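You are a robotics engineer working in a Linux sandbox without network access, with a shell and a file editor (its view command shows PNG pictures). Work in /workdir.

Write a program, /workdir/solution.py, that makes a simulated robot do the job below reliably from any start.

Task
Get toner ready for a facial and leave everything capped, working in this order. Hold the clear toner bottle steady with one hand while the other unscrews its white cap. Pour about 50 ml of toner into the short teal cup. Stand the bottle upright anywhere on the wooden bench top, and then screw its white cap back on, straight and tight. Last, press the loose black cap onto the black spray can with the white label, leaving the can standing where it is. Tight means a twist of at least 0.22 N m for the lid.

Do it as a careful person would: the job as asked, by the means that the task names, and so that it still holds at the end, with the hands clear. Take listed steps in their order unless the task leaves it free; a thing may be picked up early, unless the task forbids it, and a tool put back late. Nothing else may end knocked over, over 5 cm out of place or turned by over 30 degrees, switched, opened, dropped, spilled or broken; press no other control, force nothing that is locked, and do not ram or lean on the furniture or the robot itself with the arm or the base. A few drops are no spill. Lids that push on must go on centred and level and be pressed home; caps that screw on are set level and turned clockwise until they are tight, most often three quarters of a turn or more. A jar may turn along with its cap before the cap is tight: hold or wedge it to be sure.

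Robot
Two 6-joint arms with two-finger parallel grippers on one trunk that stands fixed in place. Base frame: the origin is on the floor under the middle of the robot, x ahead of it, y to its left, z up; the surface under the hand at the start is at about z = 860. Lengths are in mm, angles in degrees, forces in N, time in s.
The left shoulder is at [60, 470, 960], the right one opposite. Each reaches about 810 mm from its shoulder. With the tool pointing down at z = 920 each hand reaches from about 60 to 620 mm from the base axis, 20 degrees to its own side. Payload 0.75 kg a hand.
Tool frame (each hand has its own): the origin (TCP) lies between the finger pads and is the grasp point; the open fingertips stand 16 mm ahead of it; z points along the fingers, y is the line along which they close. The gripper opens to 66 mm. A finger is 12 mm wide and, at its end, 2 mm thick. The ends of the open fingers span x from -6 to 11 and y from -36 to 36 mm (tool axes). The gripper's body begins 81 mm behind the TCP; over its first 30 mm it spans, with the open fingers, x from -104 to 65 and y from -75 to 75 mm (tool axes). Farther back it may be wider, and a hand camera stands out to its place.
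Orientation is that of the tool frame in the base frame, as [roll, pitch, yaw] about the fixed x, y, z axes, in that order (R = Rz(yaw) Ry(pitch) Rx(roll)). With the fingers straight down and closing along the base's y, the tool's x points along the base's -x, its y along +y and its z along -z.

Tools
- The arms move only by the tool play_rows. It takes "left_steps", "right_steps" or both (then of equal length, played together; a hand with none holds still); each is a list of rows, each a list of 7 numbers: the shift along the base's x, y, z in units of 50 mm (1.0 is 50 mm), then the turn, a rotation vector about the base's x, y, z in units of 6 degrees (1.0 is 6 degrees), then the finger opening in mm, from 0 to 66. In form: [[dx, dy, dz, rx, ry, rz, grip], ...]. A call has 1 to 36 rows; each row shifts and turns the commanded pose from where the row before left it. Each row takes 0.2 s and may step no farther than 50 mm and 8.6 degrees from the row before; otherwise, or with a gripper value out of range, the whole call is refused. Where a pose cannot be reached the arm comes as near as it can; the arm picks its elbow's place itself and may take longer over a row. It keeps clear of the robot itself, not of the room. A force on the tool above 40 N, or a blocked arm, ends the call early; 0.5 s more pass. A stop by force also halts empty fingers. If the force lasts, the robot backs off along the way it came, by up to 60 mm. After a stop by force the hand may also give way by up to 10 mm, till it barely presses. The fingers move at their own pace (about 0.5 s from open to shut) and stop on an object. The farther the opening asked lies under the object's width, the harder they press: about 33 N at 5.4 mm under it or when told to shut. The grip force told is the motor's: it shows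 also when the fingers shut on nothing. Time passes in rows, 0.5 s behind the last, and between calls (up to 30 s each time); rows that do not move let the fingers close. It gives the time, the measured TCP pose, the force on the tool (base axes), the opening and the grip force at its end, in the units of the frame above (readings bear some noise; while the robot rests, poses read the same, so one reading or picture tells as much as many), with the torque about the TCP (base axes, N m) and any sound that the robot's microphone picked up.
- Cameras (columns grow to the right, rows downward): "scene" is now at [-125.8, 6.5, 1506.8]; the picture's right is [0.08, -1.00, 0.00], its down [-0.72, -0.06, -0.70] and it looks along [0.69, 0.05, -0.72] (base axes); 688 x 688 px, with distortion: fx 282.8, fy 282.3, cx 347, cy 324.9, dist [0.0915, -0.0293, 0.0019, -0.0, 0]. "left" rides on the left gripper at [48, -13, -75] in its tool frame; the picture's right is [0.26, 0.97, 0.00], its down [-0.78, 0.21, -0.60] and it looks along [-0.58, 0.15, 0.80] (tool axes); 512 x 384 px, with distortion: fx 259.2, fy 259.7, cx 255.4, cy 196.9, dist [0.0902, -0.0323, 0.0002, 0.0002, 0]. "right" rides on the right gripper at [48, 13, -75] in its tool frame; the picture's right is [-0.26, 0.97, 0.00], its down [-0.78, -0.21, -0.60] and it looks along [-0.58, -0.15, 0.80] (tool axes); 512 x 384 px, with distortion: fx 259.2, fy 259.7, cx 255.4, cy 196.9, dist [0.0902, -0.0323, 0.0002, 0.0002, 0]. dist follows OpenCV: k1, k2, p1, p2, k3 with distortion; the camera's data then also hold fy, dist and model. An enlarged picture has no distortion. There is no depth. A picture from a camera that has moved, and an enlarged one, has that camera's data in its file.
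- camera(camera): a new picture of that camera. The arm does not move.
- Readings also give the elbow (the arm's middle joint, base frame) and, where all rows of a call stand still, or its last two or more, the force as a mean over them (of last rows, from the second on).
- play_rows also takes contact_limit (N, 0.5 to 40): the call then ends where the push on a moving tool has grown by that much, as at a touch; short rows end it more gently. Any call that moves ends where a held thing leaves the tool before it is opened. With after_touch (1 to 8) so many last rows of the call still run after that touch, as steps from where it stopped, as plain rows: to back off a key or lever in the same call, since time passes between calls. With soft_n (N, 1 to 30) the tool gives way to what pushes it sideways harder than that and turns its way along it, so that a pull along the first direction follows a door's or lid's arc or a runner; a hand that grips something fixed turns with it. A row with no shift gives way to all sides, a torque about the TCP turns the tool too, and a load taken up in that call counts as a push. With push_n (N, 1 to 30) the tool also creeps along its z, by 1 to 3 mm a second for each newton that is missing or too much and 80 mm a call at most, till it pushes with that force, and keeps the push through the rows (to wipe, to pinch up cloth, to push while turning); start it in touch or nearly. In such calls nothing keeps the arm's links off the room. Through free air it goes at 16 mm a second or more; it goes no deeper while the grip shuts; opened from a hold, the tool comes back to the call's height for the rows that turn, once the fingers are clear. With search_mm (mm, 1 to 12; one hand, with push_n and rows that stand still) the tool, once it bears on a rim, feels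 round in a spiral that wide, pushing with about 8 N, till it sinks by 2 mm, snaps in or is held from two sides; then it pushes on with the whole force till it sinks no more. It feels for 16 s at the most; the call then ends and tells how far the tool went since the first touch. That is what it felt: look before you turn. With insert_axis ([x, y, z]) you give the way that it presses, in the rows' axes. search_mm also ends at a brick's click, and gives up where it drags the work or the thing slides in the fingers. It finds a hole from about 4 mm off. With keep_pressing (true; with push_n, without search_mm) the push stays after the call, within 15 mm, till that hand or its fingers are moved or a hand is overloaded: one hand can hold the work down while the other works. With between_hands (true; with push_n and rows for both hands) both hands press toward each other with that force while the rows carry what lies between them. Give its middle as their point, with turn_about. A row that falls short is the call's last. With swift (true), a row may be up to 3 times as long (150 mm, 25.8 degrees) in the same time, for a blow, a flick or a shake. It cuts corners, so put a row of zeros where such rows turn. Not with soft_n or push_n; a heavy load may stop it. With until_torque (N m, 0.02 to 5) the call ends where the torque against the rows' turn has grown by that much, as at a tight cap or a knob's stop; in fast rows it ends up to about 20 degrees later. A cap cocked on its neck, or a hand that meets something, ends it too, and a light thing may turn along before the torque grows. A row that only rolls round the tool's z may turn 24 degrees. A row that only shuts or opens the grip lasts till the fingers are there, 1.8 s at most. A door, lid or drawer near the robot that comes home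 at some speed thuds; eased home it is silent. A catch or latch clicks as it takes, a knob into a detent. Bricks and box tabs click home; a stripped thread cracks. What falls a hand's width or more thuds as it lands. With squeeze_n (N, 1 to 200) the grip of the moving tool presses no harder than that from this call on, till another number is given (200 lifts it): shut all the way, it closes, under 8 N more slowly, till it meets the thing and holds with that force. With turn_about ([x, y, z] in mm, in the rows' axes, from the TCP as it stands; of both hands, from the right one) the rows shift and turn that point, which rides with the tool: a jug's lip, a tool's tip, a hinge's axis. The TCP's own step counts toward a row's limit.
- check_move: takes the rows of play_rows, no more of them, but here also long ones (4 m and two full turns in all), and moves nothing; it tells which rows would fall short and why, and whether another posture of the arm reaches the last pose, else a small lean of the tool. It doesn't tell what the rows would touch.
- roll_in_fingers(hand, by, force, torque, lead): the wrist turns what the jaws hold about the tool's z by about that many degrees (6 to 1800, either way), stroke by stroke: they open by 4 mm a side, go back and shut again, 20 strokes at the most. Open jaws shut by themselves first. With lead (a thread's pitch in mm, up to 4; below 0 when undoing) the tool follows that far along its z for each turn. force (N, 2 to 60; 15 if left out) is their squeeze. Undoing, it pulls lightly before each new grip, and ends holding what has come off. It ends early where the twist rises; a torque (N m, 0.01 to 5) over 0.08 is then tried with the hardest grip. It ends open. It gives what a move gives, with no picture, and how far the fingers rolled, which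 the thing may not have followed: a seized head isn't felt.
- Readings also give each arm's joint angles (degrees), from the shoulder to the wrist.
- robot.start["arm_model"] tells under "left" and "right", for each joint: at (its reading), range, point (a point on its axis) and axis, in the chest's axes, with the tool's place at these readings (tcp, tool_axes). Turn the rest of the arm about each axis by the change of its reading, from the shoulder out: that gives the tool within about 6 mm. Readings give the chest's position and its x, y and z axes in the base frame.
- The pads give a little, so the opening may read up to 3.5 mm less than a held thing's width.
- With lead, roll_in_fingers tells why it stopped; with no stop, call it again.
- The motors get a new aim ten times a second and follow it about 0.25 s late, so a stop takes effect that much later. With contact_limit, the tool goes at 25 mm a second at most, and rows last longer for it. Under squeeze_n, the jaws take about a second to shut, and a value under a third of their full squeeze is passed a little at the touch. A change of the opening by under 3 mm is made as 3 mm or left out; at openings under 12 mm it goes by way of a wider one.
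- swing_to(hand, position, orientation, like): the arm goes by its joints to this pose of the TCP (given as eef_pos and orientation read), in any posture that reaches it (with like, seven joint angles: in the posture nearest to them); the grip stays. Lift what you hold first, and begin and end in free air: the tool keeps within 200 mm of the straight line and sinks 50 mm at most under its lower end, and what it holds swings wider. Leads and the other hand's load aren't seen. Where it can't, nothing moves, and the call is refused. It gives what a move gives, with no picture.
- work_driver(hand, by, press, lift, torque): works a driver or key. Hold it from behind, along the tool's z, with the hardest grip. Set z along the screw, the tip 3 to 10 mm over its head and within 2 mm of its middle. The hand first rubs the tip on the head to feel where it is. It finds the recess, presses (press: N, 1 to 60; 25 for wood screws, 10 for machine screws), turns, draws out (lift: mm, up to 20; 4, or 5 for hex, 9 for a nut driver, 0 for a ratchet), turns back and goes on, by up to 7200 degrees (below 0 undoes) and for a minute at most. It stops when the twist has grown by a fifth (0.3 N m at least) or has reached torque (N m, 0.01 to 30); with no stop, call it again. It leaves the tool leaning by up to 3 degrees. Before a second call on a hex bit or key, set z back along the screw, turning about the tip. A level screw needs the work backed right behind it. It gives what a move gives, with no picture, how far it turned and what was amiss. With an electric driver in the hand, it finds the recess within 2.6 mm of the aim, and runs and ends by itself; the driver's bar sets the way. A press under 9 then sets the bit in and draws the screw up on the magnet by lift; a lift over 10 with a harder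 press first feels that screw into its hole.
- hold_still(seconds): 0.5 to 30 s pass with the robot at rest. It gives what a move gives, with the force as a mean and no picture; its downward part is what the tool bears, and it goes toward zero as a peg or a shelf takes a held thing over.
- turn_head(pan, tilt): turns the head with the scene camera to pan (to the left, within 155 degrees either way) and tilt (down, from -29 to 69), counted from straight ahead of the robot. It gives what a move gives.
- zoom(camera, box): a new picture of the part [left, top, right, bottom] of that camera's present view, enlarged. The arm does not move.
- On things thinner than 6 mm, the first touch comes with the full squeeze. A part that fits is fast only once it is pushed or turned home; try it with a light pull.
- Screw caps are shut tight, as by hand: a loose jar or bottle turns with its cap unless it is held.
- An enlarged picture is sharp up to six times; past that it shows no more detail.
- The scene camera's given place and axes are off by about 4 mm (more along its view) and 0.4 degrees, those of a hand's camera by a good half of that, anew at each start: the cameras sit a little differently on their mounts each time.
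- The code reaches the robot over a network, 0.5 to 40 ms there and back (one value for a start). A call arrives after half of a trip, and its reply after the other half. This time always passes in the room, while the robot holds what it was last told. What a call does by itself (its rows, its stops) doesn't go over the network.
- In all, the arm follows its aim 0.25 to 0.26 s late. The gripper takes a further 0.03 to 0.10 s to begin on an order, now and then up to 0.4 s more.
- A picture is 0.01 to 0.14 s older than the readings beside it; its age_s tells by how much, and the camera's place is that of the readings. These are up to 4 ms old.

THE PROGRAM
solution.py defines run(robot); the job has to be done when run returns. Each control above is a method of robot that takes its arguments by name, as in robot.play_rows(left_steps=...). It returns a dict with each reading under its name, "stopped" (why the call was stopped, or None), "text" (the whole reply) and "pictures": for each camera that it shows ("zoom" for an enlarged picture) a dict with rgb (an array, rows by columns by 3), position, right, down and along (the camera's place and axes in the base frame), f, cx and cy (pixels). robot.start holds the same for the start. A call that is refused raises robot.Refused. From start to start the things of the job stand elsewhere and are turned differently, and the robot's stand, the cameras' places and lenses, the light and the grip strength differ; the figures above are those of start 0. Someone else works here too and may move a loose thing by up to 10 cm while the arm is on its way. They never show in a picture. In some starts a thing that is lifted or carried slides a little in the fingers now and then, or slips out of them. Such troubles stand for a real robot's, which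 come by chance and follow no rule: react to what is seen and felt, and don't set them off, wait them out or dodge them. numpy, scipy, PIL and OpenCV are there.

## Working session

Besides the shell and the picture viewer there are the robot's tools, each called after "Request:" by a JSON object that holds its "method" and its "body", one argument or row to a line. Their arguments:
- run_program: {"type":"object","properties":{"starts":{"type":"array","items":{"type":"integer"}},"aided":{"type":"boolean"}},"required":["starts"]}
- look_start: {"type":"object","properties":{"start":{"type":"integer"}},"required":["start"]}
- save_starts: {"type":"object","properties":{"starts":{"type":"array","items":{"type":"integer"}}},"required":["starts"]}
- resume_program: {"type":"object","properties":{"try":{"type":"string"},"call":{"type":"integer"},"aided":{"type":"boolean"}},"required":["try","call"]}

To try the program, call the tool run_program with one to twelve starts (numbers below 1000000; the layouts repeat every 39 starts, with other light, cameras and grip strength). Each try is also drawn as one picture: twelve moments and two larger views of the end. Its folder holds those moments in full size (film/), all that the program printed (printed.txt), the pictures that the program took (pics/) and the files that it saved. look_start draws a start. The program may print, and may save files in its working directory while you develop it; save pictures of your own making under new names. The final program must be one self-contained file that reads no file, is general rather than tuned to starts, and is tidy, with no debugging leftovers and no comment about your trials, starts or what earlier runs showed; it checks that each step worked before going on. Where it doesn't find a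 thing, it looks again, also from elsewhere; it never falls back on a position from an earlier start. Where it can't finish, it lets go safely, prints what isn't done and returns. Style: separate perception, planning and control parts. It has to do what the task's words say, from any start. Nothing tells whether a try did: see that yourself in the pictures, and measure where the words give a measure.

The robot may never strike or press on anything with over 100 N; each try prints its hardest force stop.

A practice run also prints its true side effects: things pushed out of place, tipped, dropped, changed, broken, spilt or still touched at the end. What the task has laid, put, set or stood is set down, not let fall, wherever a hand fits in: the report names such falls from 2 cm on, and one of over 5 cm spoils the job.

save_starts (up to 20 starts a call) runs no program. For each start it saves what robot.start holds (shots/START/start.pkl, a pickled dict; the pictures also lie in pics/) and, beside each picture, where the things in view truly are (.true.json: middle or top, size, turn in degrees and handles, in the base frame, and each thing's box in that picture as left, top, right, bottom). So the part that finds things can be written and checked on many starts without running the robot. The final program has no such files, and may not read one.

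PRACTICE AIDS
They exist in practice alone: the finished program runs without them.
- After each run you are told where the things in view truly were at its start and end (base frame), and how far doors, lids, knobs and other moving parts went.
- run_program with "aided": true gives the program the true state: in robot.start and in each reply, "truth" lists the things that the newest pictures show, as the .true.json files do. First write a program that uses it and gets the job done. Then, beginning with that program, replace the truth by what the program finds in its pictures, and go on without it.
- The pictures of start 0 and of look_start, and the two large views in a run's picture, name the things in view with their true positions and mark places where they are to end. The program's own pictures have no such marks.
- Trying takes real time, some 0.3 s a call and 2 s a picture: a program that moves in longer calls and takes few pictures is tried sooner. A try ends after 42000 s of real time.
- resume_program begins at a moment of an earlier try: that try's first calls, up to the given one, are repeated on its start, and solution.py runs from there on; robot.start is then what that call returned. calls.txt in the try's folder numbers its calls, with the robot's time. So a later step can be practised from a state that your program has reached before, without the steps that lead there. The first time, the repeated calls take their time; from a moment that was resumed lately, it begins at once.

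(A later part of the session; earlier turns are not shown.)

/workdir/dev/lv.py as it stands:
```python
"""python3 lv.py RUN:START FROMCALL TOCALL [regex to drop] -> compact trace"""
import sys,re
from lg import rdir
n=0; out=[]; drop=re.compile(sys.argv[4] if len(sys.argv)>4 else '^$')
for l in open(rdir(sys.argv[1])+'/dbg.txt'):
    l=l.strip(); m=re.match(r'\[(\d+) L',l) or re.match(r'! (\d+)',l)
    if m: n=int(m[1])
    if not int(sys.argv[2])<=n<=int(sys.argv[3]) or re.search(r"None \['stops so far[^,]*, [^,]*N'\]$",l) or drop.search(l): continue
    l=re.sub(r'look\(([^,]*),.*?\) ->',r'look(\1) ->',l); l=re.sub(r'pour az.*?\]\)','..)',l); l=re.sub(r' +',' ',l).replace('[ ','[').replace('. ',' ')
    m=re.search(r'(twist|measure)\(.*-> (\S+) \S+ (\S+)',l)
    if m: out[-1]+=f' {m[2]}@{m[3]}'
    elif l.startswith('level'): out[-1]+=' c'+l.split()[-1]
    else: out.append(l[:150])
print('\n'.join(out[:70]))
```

Request:
{"method": "run_program", "body": {
  "starts": [10,13,14,15,16,17,18,19,20,21,22,23],
  "aided": true
}}

```text
start 10: the program ran to its end; ended at 460 s after 442 calls; force stops 0; side effects: none; picture: runs/041_start10/film.png
truly, at the start (base frame, mm): toner bottle middle [330.0, 107.0, 929.0], turned 85.0 degrees; mixing cup middle [435.0, 252.0, 895.0], turned -119.0 degrees; deodorant can middle [350.0, 35.0, 921.0], turned -15.0 degrees; lid middle [330.0, 107.0, 992.0], turned 85.0 degrees; deodorant can cap middle [380.0, -150.0, 884.0], turned -90.0 degrees; measuring jug middle [596.0, 173.0, 920.0], turned -80.0 degrees; rinsing beaker middle [610.0, 30.0, 910.0], turned -90.0 degrees; wax spatula middle [600.0, -115.0, 861.0], turned -94.0 degrees; battery middle [650.0, 219.0, 885.0], turned -90.0 degrees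; battery middle [650.0, 251.0, 885.0], turned -90.0 degrees; battery middle [650.0, 283.0, 885.0], turned -90.0 degrees; blush brush middle [639.0, -194.0, 874.0], turned -85.0 degrees
truly, at the end (base frame, mm): toner bottle middle [290.0, -136.0, 929.0], turned 86.0 degrees; mixing cup middle [435.0, 252.0, 895.0], turned -119.0 degrees; deodorant can middle [351.0, 33.0, 921.0], turned -15.0 degrees; cleaning sponge middle [545.0, -680.0, 877.0]
truly, parts that move: battery tester bay spring contact slides from 0 (shut) to 3 (open) mm: -0 at the start, -0 to -0 on the way, -0 at the end; battery tester switch turns from -7 (shut) to 7 (open) degrees: -7 at the start, -7 to -7 on the way, -7 at the end; electric toothbrush button slides from 0 (shut) to 3 (open) mm: -0 at the start, -0 to -0 on the way, -0 at the end; right bench top drawer slides from 0 (shut) to 343 (open) mm: 0 at the start, 0 to 0 on the way, 0 at the end; wax warmer dial turns from 0 (shut) to 180 (open) degrees: 0 at the start, 0 to 0 on the way, 0 at the end; right bench second drawer slides from 0 (shut) to 343 (open) mm: 0 at the start, 0 to 0 on the way, 0 at the end; battery charger switch turns from -7 (shut) to 7 (open) degrees: -7 at the start, -7 to -7 on the way, -7 at the end
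Done: about 52 ml of toner are in the cup, and bottle and can are capped.

start 13: the program ran to its end; ended at 459 s after 422 calls; force stops 0; side effects: none; picture: runs/041_start13/film.png
truly, at the start (base frame, mm): toner bottle middle [355.0, 175.0, 929.0], turned -141.0 degrees; mixing cup middle [488.0, 422.0, 895.0], turned -164.0 degrees; care bench top top [660.0, 220.0, 860.0], turned -90.0 degrees; deodorant can middle [293.0, -13.0, 921.0], turned -156.0 degrees; lid middle [355.0, 175.0, 992.0], turned -141.0 degrees; measuring jug middle [596.0, 273.0, 920.0], turned -80.0 degrees; cleaning sponge middle [545.0, -580.0, 877.0]; rinsing beaker middle [610.0, 130.0, 910.0], turned -90.0 degrees; deodorant can cap middle [380.0, -50.0, 884.0], turned -90.0 degrees; battery middle [650.0, 319.0, 885.0], turned -90.0 degrees; battery middle [650.0, 351.0, 885.0], turned -90.0 degrees; battery middle [650.0, 383.0, 885.0], turned -90.0 degrees; battery middle [650.0, 415.0, 885.0], turned -90.0 degrees; right bench top drawer middle [438.0, -430.0, 736.0], slid to 0.0 (shut 0.0, open 343.0)
truly, at the end (base frame, mm): toner bottle middle [288.0, -216.0, 929.0], turned -152.0 degrees; mixing cup middle [488.0, 422.0, 895.0], turned -164.0 degrees; care bench top top [660.0, 220.0, 860.0], turned -90.0 degrees; deodorant can middle [293.0, -15.0, 921.0], turned -156.0 degrees; lid middle [288.0, -216.0, 993.0], turned 40.0 degrees; cleaning sponge middle [545.0, -580.0, 877.0]
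truly, parts that move: right bench top drawer slides from 0 (shut) to 343 (open) mm: 0 at the start, 0 to 0 on the way, 0 at the end; battery tester switch turns from -7 (shut) to 7 (open) degrees: -7 at the start, -7 to -7 on the way, -7 at the end; battery tester bay spring contact slides from 0 (shut) to 3 (open) mm: -0 at the start, -0 to -0 on the way, -0 at the end; wax warmer dial turns from 0 (shut) to 180 (open) degrees: 0 at the start, 0 to 0 on the way, 0 at the end; right bench second drawer slides from 0 (shut) to 343 (open) mm: 0 at the start, 0 to 0 on the way, 0 at the end; ultraviolet steriliser start button slides from 0 (shut) to 3 (open) mm: -0 at the start, -0 to -0 on the way, -0 at the end; battery charger switch turns from -7 (shut) to 7 (open) degrees: -7 at the start, -7 to -7 on the way, -7 at the end; electric toothbrush button slides from 0 (shut) to 3 (open) mm: -0 at the start, -0 to -0 on the way, -0 at the end
Done: about 50 ml of toner are in the cup, and bottle and can are capped.

start 14: the program ran to its end; ended at 429 s after 312 calls; force stops 0; side effects: none; picture: runs/041_start14/film.png
truly, at the start (base frame, mm): toner bottle middle [470.0, 48.0, 929.0], turned -4.0 degrees; mixing cup middle [512.0, 272.0, 895.0], turned 87.0 degrees; care bench top top [710.0, 170.0, 860.0], turned -90.0 degrees; deodorant can middle [561.0, 27.0, 921.0], turned -51.0 degrees; lid middle [470.0, 48.0, 992.0], turned -4.0 degrees; deodorant can cap middle [430.0, -100.0, 884.0], turned -90.0 degrees; measuring jug middle [646.0, 223.0, 920.0], turned -80.0 degrees
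truly, at the end (base frame, mm): toner bottle middle [420.0, 117.0, 929.0], turned -7.0 degrees; mixing cup middle [512.0, 272.0, 895.0], turned 87.0 degrees; deodorant can middle [561.0, 27.0, 921.0], turned -51.0 degrees
truly, parts that move: battery tester switch turns from -7 (shut) to 7 (open) degrees: -7 at the start, -7 to -7 on the way, -7 at the end; battery tester bay spring contact slides from 0 (shut) to 3 (open) mm: -0 at the start, -0 to -0 on the way, -0 at the end; right bench top drawer slides from 0 (shut) to 343 (open) mm: 0 at the start, 0 to 0 on the way, 0 at the end; wax warmer dial turns from 0 (shut) to 180 (open) degrees: 0 at the start, 0 to 0 on the way, 0 at the end; right bench second drawer slides from 0 (shut) to 343 (open) mm: 0 at the start, 0 to 0 on the way, 0 at the end; electric toothbrush button slides from 0 (shut) to 3 (open) mm: -0 at the start, -0 to -0 on the way, -0 at the end; battery charger switch turns from -7 (shut) to 7 (open) degrees: -7 at the start, -7 to -7 on the way, -7 at the end
pour: the right camera cannot look into the cup
pour: things keep moving
pour: the right camera cannot look into the cup
pour: things keep moving
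Not done: pouring the toner; screwing the white cap back on; pressing the black cap onto the can.

start 15: the program ran to its end; ended at 548 s after 508 calls; force stops 1, the hardest at 40 N; side effects: none; picture: runs/041_start15/film.png
truly, at the start (base frame, mm): toner bottle middle [454.0, 210.0, 929.0], turned 23.0 degrees; mixing cup middle [400.0, 380.0, 895.0], turned -168.0 degrees; deodorant can middle [573.0, 31.0, 921.0], turned 136.0 degrees; lid middle [454.0, 210.0, 992.0], turned 23.0 degrees; deodorant can cap middle [430.0, -150.0, 884.0], turned -90.0 degrees; measuring jug middle [646.0, 173.0, 920.0], turned -80.0 degrees
truly, at the end (base frame, mm): toner bottle middle [341.0, -77.0, 929.0], turned 3.0 degrees; mixing cup middle [400.0, 380.0, 895.0], turned -168.0 degrees; deodorant can middle [575.0, 26.0, 921.0], turned 137.0 degrees
truly, parts that move: battery tester bay spring contact slides from 0 (shut) to 3 (open) mm: -0 at the start, -0 to -0 on the way, -0 at the end; battery tester switch turns from -7 (shut) to 7 (open) degrees: -7 at the start, -7 to -7 on the way, -7 at the end; right bench top drawer slides from 0 (shut) to 343 (open) mm: 0 at the start, 0 to 0 on the way, 0 at the end; right bench second drawer slides from 0 (shut) to 343 (open) mm: 0 at the start, 0 to 0 on the way, 0 at the end; left bench top drawer slides from 0 (shut) to 343 (open) mm: 0 at the start, 0 to 0 on the way, 0 at the end; ultraviolet steriliser start button slides from 0 (shut) to 3 (open) mm: -0 at the start, -0 to -0 on the way, -0 at the end; wax warmer dial turns from 0 (shut) to 180 (open) degrees: 0 at the start, 0 to 0 on the way, 0 at the end; electric toothbrush button slides from 0 (shut) to 3 (open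) mm: -0 at the start, -0 to -0 on the way, -0 at the end
cap_can: the black cap does not snap onto the can
Done: about 50 ml of toner are in the cup, and bottle and can are capped.

start 16: the program ran to its end; ended at 514 s after 530 calls; force stops 0; side effects: none; picture: runs/041_start16/film.png
truly, at the start (base frame, mm): toner bottle middle [389.0, 15.0, 929.0], turned -35.0 degrees; mixing cup middle [416.0, 238.0, 895.0], turned -76.0 degrees; deodorant can middle [557.0, -67.0, 921.0], turned -140.0 degrees; lid middle [389.0, 15.0, 992.0], turned -35.0 degrees; deodorant can cap middle [380.0, -150.0, 884.0], turned -90.0 degrees; measuring jug middle [596.0, 173.0, 920.0], turned -80.0 degrees; rinsing beaker middle [610.0, 30.0, 910.0], turned -90.0 degrees; wax spatula middle [600.0, -115.0, 861.0], turned -94.0 degrees; blush brush middle [639.0, -195.0, 874.0], turned -85.0 degrees
truly, at the end (base frame, mm): toner bottle middle [310.0, -56.0, 929.0], turned -40.0 degrees; mixing cup middle [416.0, 238.0, 895.0], turned -76.0 degrees; deodorant can middle [556.0, -66.0, 921.0], turned -140.0 degrees; cleaning sponge middle [545.0, -680.0, 877.0]
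truly, parts that move: battery tester bay spring contact slides from 0 (shut) to 3 (open) mm: -0 at the start, -0 to -0 on the way, -0 at the end; battery tester switch turns from -7 (shut) to 7 (open) degrees: -7 at the start, -7 to -7 on the way, -7 at the end; electric toothbrush button slides from 0 (shut) to 3 (open) mm: -0 at the start, -0 to -0 on the way, -0 at the end; right bench top drawer slides from 0 (shut) to 343 (open) mm: 0 at the start, 0 to 0 on the way, 0 at the end; wax warmer dial turns from 0 (shut) to 180 (open) degrees: 0 at the start, 0 to 0 on the way, 0 at the end; right bench second drawer slides from 0 (shut) to 343 (open) mm: 0 at the start, 0 to 0 on the way, 0 at the end; battery charger switch turns from -7 (shut) to 7 (open) degrees: -7 at the start, -7 to -7 on the way, -7 at the end; brush washer button button slides from 0 (shut) to 3 (open) mm: -0 at the start, -0 to -0 on the way, -0 at the end
Done: about 51 ml of toner are in the cup, and bottle and can are capped.

start 17: the program ran to its end; ended at 450 s after 423 calls; force stops 0; side effects: none; picture: runs/041_start17/film.png
truly, at the start (base frame, mm): toner bottle middle [443.0, 89.0, 929.0], turned -88.0 degrees; mixing cup middle [408.0, 331.0, 895.0], turned 157.0 degrees; deodorant can middle [385.0, 8.0, 921.0], turned -37.0 degrees; lid middle [443.0, 89.0, 992.0], turned -88.0 degrees; measuring jug middle [596.0, 223.0, 920.0], turned -80.0 degrees; deodorant can cap middle [380.0, -100.0, 884.0], turned -90.0 degrees; rinsing beaker middle [610.0, 80.0, 910.0], turned -90.0 degrees; cleaning sponge middle [545.0, -630.0, 877.0]; battery middle [650.0, 269.0, 885.0], turned -90.0 degrees; battery middle [650.0, 301.0, 885.0], turned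 -90.0 degrees; right bench top drawer middle [438.0, -480.0, 736.0], slid to 0.0 (shut 0.0, open 343.0)
truly, at the end (base frame, mm): toner bottle middle [292.0, -46.0, 929.0], turned -103.0 degrees; mixing cup middle [408.0, 331.0, 895.0], turned 157.0 degrees; deodorant can middle [386.0, 6.0, 921.0], turned -38.0 degrees; cleaning sponge middle [545.0, -630.0, 877.0]
truly, parts that move: right bench top drawer slides from 0 (shut) to 343 (open) mm: 0 at the start, 0 to 0 on the way, 0 at the end; battery tester switch turns from -7 (shut) to 7 (open) degrees: -7 at the start, -7 to -7 on the way, -7 at the end; battery tester bay spring contact slides from 0 (shut) to 3 (open) mm: -0 at the start, -0 to -0 on the way, -0 at the end; wax warmer dial turns from 0 (shut) to 180 (open) degrees: 0 at the start, 0 to 0 on the way, 0 at the end; electric toothbrush button slides from 0 (shut) to 3 (open) mm: -0 at the start, -0 to -0 on the way, -0 at the end; right bench second drawer slides from 0 (shut) to 343 (open) mm: 0 at the start, 0 to 0 on the way, 0 at the end; battery charger switch turns from -7 (shut) to 7 (open) degrees: -7 at the start, -7 to -7 on the way, -7 at the end; ultraviolet steriliser start button slides from 0 (shut) to 3 (open) mm: -0 at the start, -0 to -0 on the way, -0 at the end
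Done: about 50 ml of toner are in the cup, and bottle and can are capped.

start 18: the program ran to its end; ended at 444 s after 416 calls; force stops 0; side effects: none; picture: runs/041_start18/film.png
truly, at the start (base frame, mm): toner bottle middle [446.0, 71.0, 929.0], turned -86.0 degrees; mixing cup middle [368.0, 408.0, 895.0], turned -22.0 degrees; deodorant can middle [370.0, 20.0, 921.0], turned -132.0 degrees; lid middle [446.0, 71.0, 992.0], turned -86.0 degrees; deodorant can cap middle [430.0, -150.0, 884.0], turned -90.0 degrees; measuring jug middle [646.0, 173.0, 920.0], turned -80.0 degrees
truly, at the end (base frame, mm): toner bottle middle [339.0, -84.0, 929.0], turned -54.0 degrees; mixing cup middle [368.0, 408.0, 895.0], turned -22.0 degrees; deodorant can middle [368.0, 18.0, 921.0], turned -132.0 degrees
truly, parts that move: battery tester bay spring contact slides from 0 (shut) to 3 (open) mm: -0 at the start, -0 to -0 on the way, -0 at the end; battery tester switch turns from -7 (shut) to 7 (open) degrees: -7 at the start, -7 to -7 on the way, -7 at the end; right bench top drawer slides from 0 (shut) to 343 (open) mm: 0 at the start, 0 to 0 on the way, 0 at the end; wax warmer dial turns from 0 (shut) to 180 (open) degrees: 0 at the start, 0 to 0 on the way, 0 at the end; right bench second drawer slides from 0 (shut) to 343 (open) mm: 0 at the start, 0 to 0 on the way, 0 at the end; left bench top drawer slides from 0 (shut) to 343 (open) mm: 0 at the start, 0 to 0 on the way, 0 at the end
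Done: about 52 ml of toner are in the cup, and bottle and can are capped.

start 19: the program ran to its end; ended at 629 s after 619 calls; force stops 0; side effects: none; picture: runs/041_start19/film.png
truly, at the start (base frame, mm): toner bottle middle [275.0, 181.0, 929.0], turned 105.0 degrees; mixing cup middle [464.0, 439.0, 895.0], turned -137.0 degrees; care bench top top [660.0, 220.0, 860.0], turned -90.0 degrees; deodorant can middle [492.0, 157.0, 921.0], turned -111.0 degrees; lid middle [275.0, 181.0, 992.0], turned 105.0 degrees; measuring jug middle [596.0, 273.0, 920.0], turned -80.0 degrees; battery middle [650.0, 415.0, 885.0], turned -90.0 degrees; cleaning sponge middle [545.0, -580.0, 877.0]; battery middle [650.0, 383.0, 885.0], turned -90.0 degrees; battery tester switch middle [662.0, 482.0, 884.0], turned to -7.0 degrees (shut -7.0, open 7.0); battery middle [650.0, 351.0, 885.0], turned -90.0 degrees; battery middle [650.0, 319.0, 885.0], turned -90.0 degrees; battery tester middle [690.0, 500.0, 876.0], turned -90.0 degrees; right bench top drawer middle [438.0, -430.0, 736.0], slid to 0.0 (shut 0.0, open 343.0)
truly, at the end (base frame, mm): toner bottle middle [309.0, -222.0, 929.0], turned 112.0 degrees; mixing cup middle [464.0, 439.0, 895.0], turned -138.0 degrees; deodorant can middle [490.0, 154.0, 921.0], turned -111.0 degrees; lid middle [309.0, -222.0, 993.0], turned -60.0 degrees; cleaning sponge middle [545.0, -580.0, 877.0]
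truly, parts that move: battery tester switch turns from -7 (shut) to 7 (open) degrees: -7 at the start, -7 to -7 on the way, -7 at the end; right bench top drawer slides from 0 (shut) to 343 (open) mm: 0 at the start, 0 to 0 on the way, 0 at the end; battery tester bay spring contact slides from 0 (shut) to 3 (open) mm: -0 at the start, -0 to -0 on the way, -0 at the end; wax warmer dial turns from 0 (shut) to 180 (open) degrees: 0 at the start, 0 to 0 on the way, 0 at the end; right bench second drawer slides from 0 (shut) to 343 (open) mm: 0 at the start, 0 to 0 on the way, 0 at the end; ultraviolet steriliser start button slides from 0 (shut) to 3 (open) mm: -0 at the start, -0 to -0 on the way, -0 at the end; battery charger switch turns from -7 (shut) to 7 (open) degrees: -7 at the start, -7 to -7 on the way, -7 at the end
recap: the white cap does not go onto the neck
Done: about 51 ml of toner are in the cup, and bottle and can are capped.

start 20: the program ran to its end; ended at 454 s after 437 calls; force stops 0; side effects: none; picture: runs/041_start20/film.png
truly, at the start (base frame, mm): toner bottle middle [399.0, 110.0, 929.0], turned 164.0 degrees; mixing cup middle [535.0, 366.0, 895.0], turned -47.0 degrees; deodorant can middle [464.0, 22.0, 921.0], turned -150.0 degrees; lid middle [399.0, 110.0, 992.0], turned 164.0 degrees; deodorant can cap middle [380.0, -100.0, 884.0], turned -90.0 degrees; measuring jug middle [596.0, 223.0, 920.0], turned -80.0 degrees; battery middle [650.0, 269.0, 885.0], turned -90.0 degrees; battery middle [650.0, 301.0, 885.0], turned -90.0 degrees; battery middle [650.0, 333.0, 885.0], turned -90.0 degrees; wax spatula middle [600.0, -65.0, 861.0], turned -94.0 degrees; rinsing beaker middle [610.0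, 80.0, 910.0], turned -90.0 degrees; battery middle [650.0, 365.0, 885.0], turned -90.0 degrees; blush brush middle [639.0, -144.0, 874.0], turned -85.0 degrees
truly, at the end (base frame, mm): toner bottle middle [295.0, -61.0, 929.0], turned 134.0 degrees; mixing cup middle [535.0, 366.0, 895.0], turned -47.0 degrees; deodorant can middle [463.0, 22.0, 921.0], turned -149.0 degrees; cleaning sponge middle [545.0, -630.0, 877.0]
truly, parts that move: battery tester switch turns from -7 (shut) to 7 (open) degrees: -7 at the start, -7 to -7 on the way, -7 at the end; battery tester bay spring contact slides from 0 (shut) to 3 (open) mm: -0 at the start, -0 to -0 on the way, -0 at the end; wax warmer dial turns from 0 (shut) to 180 (open) degrees: 0 at the start, 0 to 0 on the way, 0 at the end; electric toothbrush button slides from 0 (shut) to 3 (open) mm: -0 at the start, -0 to -0 on the way, -0 at the end; right bench top drawer slides from 0 (shut) to 343 (open) mm: 0 at the start, 0 to 0 on the way, 0 at the end; right bench second drawer slides from 0 (shut) to 343 (open) mm: 0 at the start, 0 to 0 on the way, 0 at the end; battery charger switch turns from -7 (shut) to 7 (open) degrees: -7 at the start, -7 to -7 on the way, -7 at the end; ultraviolet steriliser start button slides from 0 (shut) to 3 (open) mm: -0 at the start, -0 to -0 on the way, -0 at the end
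Done: about 51 ml of toner are in the cup, and bottle and can are capped.

start 21: the program ran to its end; ended at 382 s after 294 calls; force stops 0; side effects: none; picture: runs/041_start21/film.png
truly, at the start (base frame, mm): toner bottle middle [325.0, 266.0, 929.0], turned -81.0 degrees; mixing cup middle [312.0, 416.0, 895.0], turned 73.0 degrees; care bench top top [660.0, 220.0, 860.0], turned -90.0 degrees; deodorant can middle [470.0, 92.0, 921.0], turned 69.0 degrees; lid middle [325.0, 266.0, 992.0], turned -81.0 degrees; measuring jug middle [596.0, 273.0, 920.0], turned -80.0 degrees; cleaning sponge middle [545.0, -580.0, 877.0]; battery middle [650.0, 383.0, 885.0], turned -90.0 degrees; battery middle [650.0, 351.0, 885.0], turned -90.0 degrees; battery middle [650.0, 415.0, 885.0], turned -90.0 degrees; battery middle [650.0, 319.0, 885.0], turned -90.0 degrees; battery tester switch middle [662.0, 482.0, 884.0], turned to -7.0 degrees (shut -7.0, open 7.0); rinsing beaker middle [610.0, 130.0, 910.0], turned -90.0 degrees; right bench top drawer middle [438.0, -430.0, 736.0], slid to 0.0 (shut 0.0, open 343.0)
truly, at the end (base frame, mm): toner bottle middle [340.0, 255.0, 929.0], turned -65.0 degrees; mixing cup middle [312.0, 416.0, 895.0], turned 73.0 degrees; care bench top top [660.0, 220.0, 860.0], turned -90.0 degrees; deodorant can middle [470.0, 92.0, 921.0], turned 69.0 degrees; lid middle [351.0, -324.0, 869.0], turned -113.0 degrees; cleaning sponge middle [545.0, -580.0, 877.0]
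truly, parts that move: battery tester switch turns from -7 (shut) to 7 (open) degrees: -7 at the start, -7 to -7 on the way, -7 at the end; right bench top drawer slides from 0 (shut) to 343 (open) mm: 0 at the start, 0 to 0 on the way, 0 at the end; battery tester bay spring contact slides from 0 (shut) to 3 (open) mm: -0 at the start, -0 to -0 on the way, -0 at the end; wax warmer dial turns from 0 (shut) to 180 (open) degrees: 0 at the start, 0 to 0 on the way, 0 at the end; right bench second drawer slides from 0 (shut) to 343 (open) mm: 0 at the start, 0 to 0 on the way, 0 at the end
pour: the right camera cannot look into the cup
pour: the right camera cannot look into the cup
pour: the right camera cannot look into the cup
pour: the right camera cannot look into the cup
Not done: pouring the toner; screwing the white cap back on; pressing the black cap onto the can.

start 22: the program ran to its end; ended at 418 s after 324 calls; force stops 0; side effects: none; picture: runs/041_start22/film.png
truly, at the start (base frame, mm): toner bottle middle [302.0, 182.0, 929.0], turned 42.0 degrees; mixing cup middle [369.0, 339.0, 895.0], turned 67.0 degrees; deodorant can middle [427.0, 50.0, 921.0], turned -64.0 degrees; lid middle [302.0, 182.0, 992.0], turned 42.0 degrees; measuring jug middle [596.0, 173.0, 920.0], turned -80.0 degrees; battery middle [650.0, 315.0, 885.0], turned -90.0 degrees; battery middle [650.0, 283.0, 885.0], turned -90.0 degrees; battery middle [650.0, 251.0, 885.0], turned -90.0 degrees; battery middle [650.0, 219.0, 885.0], turned -90.0 degrees; battery tester switch middle [662.0, 382.0, 884.0], turned to -7.0 degrees (shut -7.0, open 7.0); deodorant can cap middle [380.0, -150.0, 884.0], turned -90.0 degrees; cleaning sponge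 middle [545.0, -680.0, 877.0]; face cloth middle [633.0, -442.0, 863.0], its own corners [[526.0, -345.0, 865.0], [534.0, -542.0, 863.0], [733.0, -535.0, 863.0], [725.0, -338.0, 864.0]], 100% lying open; right bench top drawer middle [438.0, -530.0, 736.0], slid to 0.0 (shut 0.0, open 343.0)
truly, at the end (base frame, mm): toner bottle middle [514.0, 382.0, 929.0], turned 55.0 degrees; mixing cup middle [369.0, 339.0, 895.0], turned 67.0 degrees; deodorant can middle [427.0, 50.0, 921.0], turned -64.0 degrees; lid middle [308.0, -260.0, 869.0], turned -86.0 degrees; cleaning sponge middle [545.0, -680.0, 877.0]
truly, parts that move: battery tester switch turns from -7 (shut) to 7 (open) degrees: -7 at the start, -7 to -7 on the way, -7 at the end; right bench top drawer slides from 0 (shut) to 343 (open) mm: 0 at the start, 0 to 0 on the way, 0 at the end; battery tester bay spring contact slides from 0 (shut) to 3 (open) mm: -0 at the start, -0 to -0 on the way, -0 at the end; wax warmer dial turns from 0 (shut) to 180 (open) degrees: 0 at the start, 0 to 0 on the way, 0 at the end; electric toothbrush button slides from 0 (shut) to 3 (open) mm: -0 at the start, -0 to -0 on the way, -0 at the end; right bench second drawer slides from 0 (shut) to 343 (open) mm: 0 at the start, 0 to 0 on the way, 0 at the end; left bench top drawer slides from 0 (shut) to 343 (open) mm: 0 at the start, 0 to 0 on the way, 0 at the end; battery charger switch turns from -7 (shut) to 7 (open) degrees: -7 at the start, -7 to -7 on the way, -7 at the end
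uncap: the right arm stopped: stopped in row 8 (right hand): the held thing left the tool; the commanded pose is now the measured one
pour: the cup is no longer under the bottle
pour: the left arm stopped: stopped in row 6 (left hand): the held thing left the tool; the commanded pose is now the measured one
pour: the cup is no longer under the bottle
pour: the cup is no longer under the bottle
Not done: pouring the toner; screwing the white cap back on; pressing the black cap onto the can.

start 23: the program ran to its end; ended at 436 s after 408 calls; force stops 0; side effects: none; picture: runs/041_start23/film.png
truly, at the start (base frame, mm): toner bottle middle [425.0, 265.0, 929.0], turned 152.0 degrees; mixing cup middle [572.0, 338.0, 895.0], turned -138.0 degrees; deodorant can middle [479.0, -16.0, 921.0], turned -4.0 degrees; lid middle [425.0, 265.0, 992.0], turned 152.0 degrees; measuring jug middle [596.0, 173.0, 920.0], turned -80.0 degrees; cleaning sponge middle [545.0, -680.0, 877.0]; deodorant can cap middle [380.0, -150.0, 884.0], turned -90.0 degrees; face cloth middle [633.0, -442.0, 863.0], its own corners [[526.0, -345.0, 865.0], [534.0, -542.0, 863.0], [733.0, -535.0, 863.0], [725.0, -338.0, 864.0]], 100% lying open; rinsing beaker middle [610.0, 30.0, 910.0], turned -90.0 degrees; battery middle [650.0, 219.0, 885.0], turned -90.0 degrees; battery middle [650.0, 251.0, 885.0], turned -90.0 degrees; right bench top drawer middle [438.0, -530.0, 736.0], slid to 0.0 (shut 0.0, open 343.0)
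truly, at the end (base frame, mm): toner bottle middle [310.0, -60.0, 929.0], turned 109.0 degrees; mixing cup middle [572.0, 338.0, 895.0], turned -138.0 degrees; deodorant can middle [479.0, -16.0, 921.0], turned -4.0 degrees; cleaning sponge middle [545.0, -680.0, 877.0]
truly, parts that move: right bench top drawer slides from 0 (shut) to 343 (open) mm: 0 at the start, 0 to 0 on the way, 0 at the end; battery tester bay spring contact slides from 0 (shut) to 3 (open) mm: -0 at the start, -0 to -0 on the way, -0 at the end; battery tester switch turns from -7 (shut) to 7 (open) degrees: -7 at the start, -7 to -7 on the way, -7 at the end; wax warmer dial turns from 0 (shut) to 180 (open) degrees: 0 at the start, 0 to 0 on the way, 0 at the end; electric toothbrush button slides from 0 (shut) to 3 (open) mm: -0 at the start, -0 to -0 on the way, -0 at the end; right bench second drawer slides from 0 (shut) to 343 (open) mm: 0 at the start, 0 to 0 on the way, 0 at the end; ultraviolet steriliser start button slides from 0 (shut) to 3 (open) mm: -0 at the start, -0 to -0 on the way, -0 at the end; battery charger switch turns from -7 (shut) to 7 (open) degrees: -7 at the start, -7 to -7 on the way, -7 at the end
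Done: about 54 ml of toner are in the cup, and bottle and can are capped.
```

```bash
cd /workdir/dev; python3 sm.py 41 | cut -c1-220
```

```text
10 ml 52.0 tilt (87, 91) seat 137 133 133 126 126 126 tw 0.27 0.40 0.39 strokes 1 finds 0 snap 1 lid [0, 0]124.0 t0 cap [0, 0]90.0 t0 end 442 460.3 
13 ml 49.63 tilt (89, 92) seat 131 131 131 126 126 126 tw 0.31 0.35 0.36 strokes 1 finds 0 snap 1 lid [0, 0]124.0 t0 cap [0, 0]90.0 t0 end 422 459.1 
14 ml [] tilt [] seat tw strokes 1 finds 2 snap 0 lid [-63, -338]0.0 t0 cap [-131, -127]0.0 t0 end 312 428.7 
       EXC aim_pour Trouble('the right camera cannot look into the cup')
       EXC aim_pour Trouble('things keep moving')
       EXC aim_pour Trouble('the right camera cannot look into the cup')
       EXC aim_pour Trouble('things keep moving')
15 ml 50.42 tilt (87, 91) seat 131 131 131 125 125 125 tw 0.29 0.37 0.44 strokes 1 finds 0 snap 3 lid [0, 0]124.0 t0 cap [0, 0]90.0 t0 end 508 547.5 
       ! 423 play_rows row 3 (right hand): the force on the tool passed its limit at 40 N 
       EXC fit_cap Trouble('the black cap does not snap onto the can')
16 ml 50.68 tilt (84, 88) seat 137 137 137 137 137 137 137 137 137 137 137 137 137 137 137 131 131 131 125 125 125 tw 0.31 0.37 0.45 strokes 1 finds 0 snap 1 lid [0, 0]124.0 t0 cap [0, 0]90.0 t0 end 530 514.3 
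17 ml 49.89 tilt (89, 93) seat 137 137 137 129 129 129 126 126 126 tw 0.31 0.44 0.44 strokes 1 finds 0 snap 1 lid [0, 0]124.0 t0 cap [0, 0]90.0 t0 end 423 450.1 
18 ml 52.0 tilt (92, 93) seat 127 127 127 126 126 126 tw 0.29 0.36 0.40 strokes 1 finds 0 snap 1 lid [0, 0]124.0 t0 cap [0, 0]90.0 t0 end 416 443.5 
19 ml 51.21 tilt (89, 94) seat 136 136 136 136 136 136 136 136 136 136 136 136 136 136 136 136 136 135 136 136 136 136 136 136 132 132 132 125 125 125 tw 0.31 0.39 0.40 strokes 1 finds 0 snap 1 lid [0, 0]124.0 t0 cap [0,
       EXC seat_lid Trouble('the white cap does not go onto the neck')
20 ml 51.47 tilt (85, 89) seat 132 132 132 126 126 126 tw 0.31 0.36 0.39 strokes 1 finds 0 snap 1 lid [0, 0]124.0 t0 cap [0, 0]90.0 t0 end 437 454.3 
21 ml [] tilt [] seat tw strokes 1 finds 5 snap 0 lid [11, -579]0.0 t0 cap [-90, -142]0.0 t0 end 294 381.8 
       EXC aim_pour Trouble('the right camera cannot look into the cup')
       EXC aim_pour Trouble('the right camera cannot look into the cup')
       EXC aim_pour Trouble('the right camera cannot look into the cup')
       EXC aim_pour Trouble('the right camera cannot look into the cup')
22 ml [] tilt [] seat tw strokes 1 finds 1 snap 0 lid [-206, -642]0.0 t0 cap [-47, -200]0.0 t0 end 324 417.7 
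       ! 135 play_rows row 8 (right hand): the held thing left the tool
       EXC measure Trouble('the cup is no longer under the bottle')
       ! 243 play_rows row 6 (left hand): the held thing left the tool
       EXC measure Trouble('the cup is no longer under the bottle')
       EXC measure Trouble('the cup is no longer under the bottle')
23 ml 54.39 tilt (92, 92) seat 138 138 137 129 129 129 126 126 126 tw 0.29 0.36 0.41 strokes 1 finds 0 snap 1 lid [0, 0]124.0 t0 cap [0, 0]90.0 t0 end 408 435.5 
```

```bash
cd /workdir/dev; python3 lv.py 41:14 130 320 | cut -c1-170
```

```text
[132 L55 t172] release(right,46)
L57 look(white cap) -> [358.9 -219.2 0 ] true[357 -221 9.]
[138 L57 t180] pour()
[138 L57 t180] lift(left)
L58 check_grip(left,(scene)) -> True grip[63.2 -0.8 10.1] tilt0.7 mid[335.7 -80 94.4] true[336 -82 94.]
[140 L58 t181] aim_pour()
L60 look(teal cup) -> [509.2 276 -0 ] true[512 272 35.]
L60 pour() -> pour az-23 side-1 h[160, 151, 171, 139, 128, 96, 92, 92] q[42 16 130 25 -50 -15.]
L61 look(teal cup) -> None true[512 272 35.]
[145 L61 t186] find(teal cup)
L62 search(teal cup,(.),([509.2 276 860 ])) -> None
L63 look(teal cup) -> [509.2 276 -0 ] true[512 272 35.]
L63 watch(..) -> None
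EXC aim_pour Trouble('the right camera cannot look into the cup')
EXC pour Trouble('the right camera cannot look into the cup')
[153 L63 t208] let_go()
[154 L63 t211] set_down(left,.)
L64 put_aside(left) -> left q[40 16 127 1 -45 -1.] [458.1 139.3 64 ] az-40
L66 check_grip(left,(scene)) -> True grip[63.1 -0.7 10.2] tilt0.0 mid[456.2 140.8 97.8] true[458 137 98.]
[160 L66 t218] release(left,66.00)
L68 look(open bottle) -> [459.2 140 0 ] true[461 136 69.]
[166 L68 t227] pour()
[166 L68 t227] take(open bottle,.)
L70 look(open bottle) -> [459.3 140 0 ] true[461 136 69.]
L70 take(left,open bottle,(10,20)) -> left q[40 2 140 1 -34 -1.] [459.3 140 66 ] az-40
L72 look(open bottle) -> [459.3 140.1 0 ] true[461 136 69.]
L72 close(left,open bottle) -> None left [460.3 138.8 66.9] F[-5.5 4.1 5.4] w47.4 ff32.7
[174 L72 t237] lift(left)
L73 check_grip(left,(scene)) -> True grip[62.9 -0.3 20.9] tilt0.6 mid[459.4 139.4 95.4] true[462 136 95.]
[176 L73 t238] aim_pour()
L74 pour() -> pour az-13 side-1 h[160, 151, 167, 141, 130, 97, 92, 92] q[45 16 121 55 -39 -37.]
L76 look(teal cup) -> [482 265.6 -0 ] true[512 272 35.]
L76 pour() -> pour az24 side1 h[160, 151, 167, 141, 130, 97, 92, 92] q[42 8 134 85 -62 -42.]
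L78 look(teal cup) -> [508.8 276.1 -0 ] true[512 272 35.]
L78 pour() -> pour az-13 side-1 h[160, 151, 167, 141, 130, 97, 92, 92] q[45 16 121 55 -39 -37.]
L80 look(teal cup) -> [481.1 264.5 -0 ] true[512 272 35.]
L80 pour() -> pour az24 side1 h[160, 151, 167, 141, 130, 97, 92, 92] q[43 7 134 85 -62 -42.]
L82 look(teal cup) -> [508.8 276.1 -0 ] true[512 272 35.]
L82 pour() -> pour az-13 side-1 h[160, 151, 167, 141, 130, 97, 92, 92] q[45 16 121 55 -39 -37.]
L84 look(teal cup) -> [478.6 263.6 -0 ] true[512 272 35.]
EXC aim_pour Trouble('things keep moving')
EXC pour Trouble('things keep moving')
[201 L84 t274] let_go()
[201 L84 t274] set_down(left,.)
L85 put_aside(left) -> left q[45 10 128 1 -30 -1.] [418.1 119 66.3] az-44
L87 check_grip(left,(scene)) -> True grip[63.8 -0.2 21.1] tilt0.6 mid[419.1 120.3 94.4] true[421 117 95.]
[207 L87 t283] release(left,66.00)
L89 look(open bottle) -> [418.1 120.5 0 ] true[420 117 69.]
[213 L89 t292] pour()
[213 L89 t292] take(open bottle,.)
L90 doubtful(.) -> (teal cup)
L91 look(teal cup) -> [509.1 276 -0 ] true[512 272 35.]
L92 look(open bottle) -> [418.1 120.5 0 ] true[420 117 69.]
L92 take(left,open bottle,(10,20)) -> left q[44 -1 144 1 -35 -1.] [418.1 120.5 66 ] az-44
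L94 look(open bottle) -> [418.1 120.5 0 ] true[420 117 69.]
L94 close(left,open bottle) -> None left [419.6 119.9 71.7] F[-4.9 3.8 4.9] w47.0 ff33.1
[230 L94 t308] lift(left)
L95 check_grip(left,(scene)) -> True grip[65.6 -0.8 21.2] tilt0.4 mid[418.2 121.4 98 ] true[421 118 97.]
[232 L95 t310] aim_pour()
L96 pour() -> pour az-13 side-1 h[160, 151, 167, 145, 129, 117, 92, 92] q[45 16 121 55 -39 -38.]
L98 look(teal cup) -> [475.3 262.6 -0 ] true[512 272 35.]
L98 pour() -> pour az23 side1 h[160, 151, 167, 141, 129, 116, 92, 92] q[43 7 135 85 -62 -42.]
L100 look(teal cup) -> [507.6 275.7 -0 ] true[512 272 35.]
L100 pour() -> pour az-13 side-1 h[160, 151, 167, 145, 129, 117, 92, 92] q[45 15 121 55 -39 -37.]
L102 look(teal cup) -> None true[512 272 35.]
[247 L102 t330] find(teal cup)
L103 search(teal cup,(.),([507.6 275.7 860 ])) -> None
L104 look(teal cup) -> [509.2 276 -0 ] true[512 272 35.]
L104 watch(..) -> None
EXC aim_pour Trouble('the right camera cannot look into the cup')
```

```bash
cd /workdir/dev; cat dv.py | head -70; cat lg.py | head -50; cat t29.py
```

```text
import glob
exec(''.join(open(f).read() for f in sorted(glob.glob('/workdir/dev/src/[a-e]_*.py'))))
from lg import *
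np.set_printoptions(suppress=True,linewidth=200,precision=2)
def V(e): return View(e['pic'],Pose(*e['pose']))
def rect(v,base,axis=UP,half=45,lo=-15,hi=165,s=4):
    """picture resampled on the plane through the axis that faces the camera"""
    side=unit(np.cross(base-v.pose.p,axis)); b,a=np.meshgrid(np.arange(hi,lo,-1/s),np.arange(-half,half,1/s),indexing='ij')
    im,ok=v.sample(base+a[...,None]*side+b[...,None]*axis); im[~ok]=0
    n=np.cross(side,axis)
    def to(P):
        d=P-v.pose.p; t=((base-v.pose.p)@n)/(d@n); H=v.pose.p+d*t[...,None]-base
        return np.stack([(H@side+half)*s,(hi-H@axis)*s],-1)
    return im,to
def rings(im,to,pose,prof,col=(255,0,0),step=6):
    a=np.radians(np.arange(0,360,step))
    for r,z in prof:
        for u,w in to(pose.apply(np.c_[r*np.cos(a),r*np.sin(a),0*a+z])):
            if 0<=u<im.shape[1]-1 and 0<=w<im.shape[0]-1: im[int(round(w)),int(round(u))]=col
def overlay(v,shape,pose,hidden=None,crop=True,size=420,im=None):
    r=EdgeFinder(v,hidden).search(shape,pose,1.5); src=v.rgb
    if r is None: return cv2.resize(src,(size,size))
    uv=v.project(pose.apply(r[0])); c=(uv.min(0)+uv.max(0))/2; h=np.ptp(uv,axis=0).max()*.6; s=size/2/h
    M=np.array([[s,0,size/2-s*c[0]],[0,s,size/2-s*c[1]]]); im=cv2.warpAffine(src,M,(size,size),flags=cv2.INTER_CUBIC)
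    for p,f,w in zip(uv,r[2],r[3]):
        if w>.3: cv2.circle(im,tuple(np.round(M@[*f,1]).astype(int).tolist()),1,(0,255,0),-1)
        cv2.circle(im,tuple(np.round(M@[*p,1]).astype(int).tolist()),1,(255,0,0),-1)
    return im
exec(open('/workdir/dev/src/f_rig.py').read())
BY={s.name:s for s in (BOTTLE,OPEN_BOTTLE,LID,CUP,CAN,CAP,CAPPED_CAN)}
class Replay(Rig):
    """rig frozen at log entry e"""
    def __init__(s,d,e):
        st=d['start']; Rig.__init__(s,type('R',(),{'start':st})); s.e=e; s.calibration.scene_error=d['scene']
        for h in HANDS: s.arms[h].error=d['err'][h]
    def joints(s,h): return s.e['q'][h] if hasattr(s,'e') else Rig.joints(s,h)
    def read_pose(s,h): return s.arms[h].correction(s.joints(h)).inverse()@Pose(*s.e['tool'][h]) if hasattr(s,'e') else Rig.read_pose(s,h)
    def width(s,h): return s.e['w'][h]
def replay(run,i,L=None):
    L=L or load(run); d=pickle.load(open(rdir(run)+'/cal.pkl','rb')); e=L[i]; rig=Replay(d,e); W=World(rig)
    W.places={BY[k]:Pose(*p) for k,p in e['places'].items()}; W.loads={h:l and Load(BY[l[0]],Pose(*l[1])) for h,l in e['loads'].items()}
    C=W.clutter=Clutter([]); C.solid=np.unpackbits(d['solid'])[:np.prod(C.CELLS)].reshape(C.CELLS)>0; C.front=d['front']; C.settle({})
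    return rig,W,Planner(rig,W),e
def clutter_pic(W):
    H=(W.clutter.solid*np.arange(1,21)).max(2)[::-1,::-1]; return cv2.resize(cv2.applyColorMap((H*12).astype(np.uint8),cv2.COLORMAP_TURBO)[...,::-1],None,fx=5,fy=5,interpolation=0)
import sys,pickle,glob
from PIL import Image, ImageDraw
def rdir(run):
    a=str(run).split(':'); return sorted(glob.glob(f'/workdir/runs/{int(a[0]):03d}_'+(f'start{a[1]}' if len(a)>1 else '*')))[0]
def load(run):
    import cv2; L=pickle.load(open(rdir(run)+'/log.pkl','rb'))
    for e in L:
        if e['pic']['rgb'].ndim<3: e['pic']['rgb']=cv2.imdecode(e['pic']['rgb'],1)
    return L
def montage(ims,labels,cols,size=None,out='/workdir/dev/v.png'):
    ims=[Image.fromarray(i).convert('RGB') for i in ims]
    if size: ims=[im.resize((size,int(im.height*size/im.width)),Image.LANCZOS) for im in ims]
    w=max(i.width for i in ims); rows=[ims[k:k+cols] for k in range(0,len(ims),cols)]
    W=Image.new('RGB',(w*min(cols,len(ims)),sum(max(i.height for i in r) for r in rows))); y=0;k=0
    for r in rows:
        for j,im in enumerate(r):
            ImageDraw.Draw(im).text((3,3),str(labels[k]),fill=(255,0,0)); W.paste(im,(j*w,y)); k+=1
        y+=max(i.height for i in r)
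    W.save(out)
if __name__=='__main__':
    L=load(sys.argv[1])
    if len(sys.argv)==2:
        print(' '.join(f"{i}:{e['cam']}:{e['tag']}" for i,e in enumerate(L)))
    else:
        idx=[int(x) for x in sys.argv[4:]]
        montage([L[i]['pic']['rgb'] for i in idx],[f"{i} {L[i]['tag']}" for i in idx],int(sys.argv[2]),int(sys.argv[3]) or None)
from dv import *
import sys
ims=[];lab=[]
for run,i,S,p in eval(sys.argv[1]):
    L=load(run); rig,W,pl,e=replay(run,i,L); v=V(e); hid=W.hider((S,))
    g=standing(p) if p else W.places[S]
    f=fit_shape(S,g,[EdgeFinder(v,hid)],reaches=(8,4,2,1))
    ims.append(overlay(v,S,f.pose,hid,size=330)); lab.append(f'{run} {i} s{f.support:.2f} sh{f.share:.2f}'); print(lab[-1],e['cam'],e['tag'],f.pose.p)
montage(ims,lab,4)
```

View /workdir/runs/041_start14/film.png

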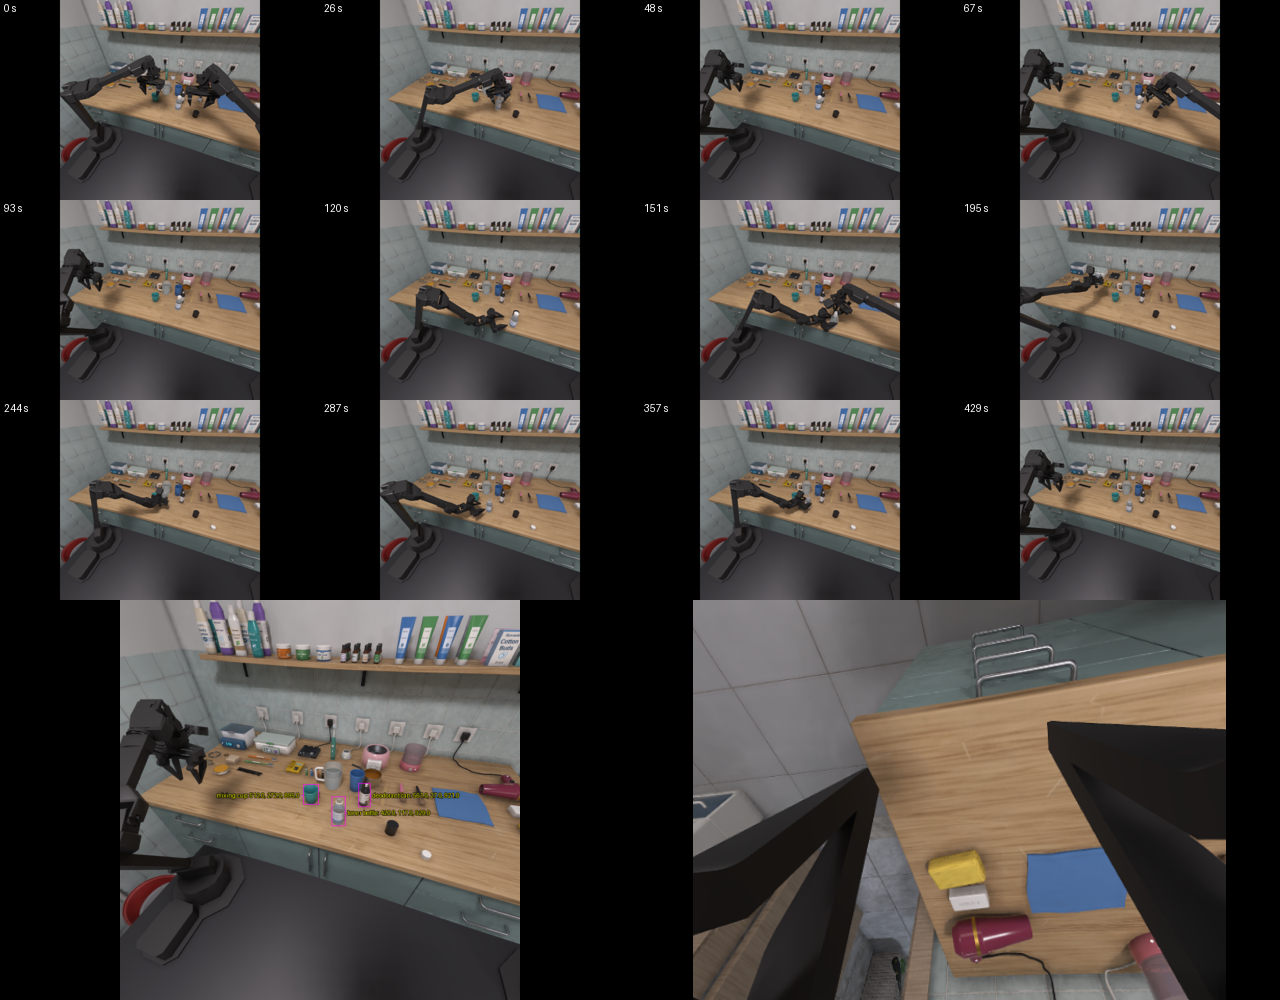

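```bash
cd /workdir/dev; python3 t29.py "[('41:14',i,CUP,None) for i in (59,60,75,77,79,83,101,102)]"
```

```text
41:14 59 s0.97 sh1.00 scene_zoom 142:pour/aim_pour/look [509.19 276.03 860.  ]
41:14 60 s0.00 sh0.00 scene_zoom 145:pour/aim_pour/doubtful [509.19 276.05 860.  ]
41:14 75 s0.69 sh0.29 left_zoom 181:pour/aim_pour/look [482.07 265.6  860.  ]
41:14 77 s0.45 sh0.71 scene_zoom 186:pour/aim_pour/look [504.1  274.72 860.  ]
41:14 79 s0.69 sh0.28 left_zoom 191:pour/aim_pour/look [481.12 264.5  860.  ]
41:14 83 s0.68 sh0.28 left_zoom 201:pour/aim_pour/look [478.72 263.65 860.  ]
41:14 101 s0.70 sh0.22 left_zoom 247:pour/aim_pour/look [503.53 274.73 860.  ]
41:14 102 s1.00 sh0.15 scene_zoom 248:pour/aim_pour/find [508.76 275.98 860.  ]
```

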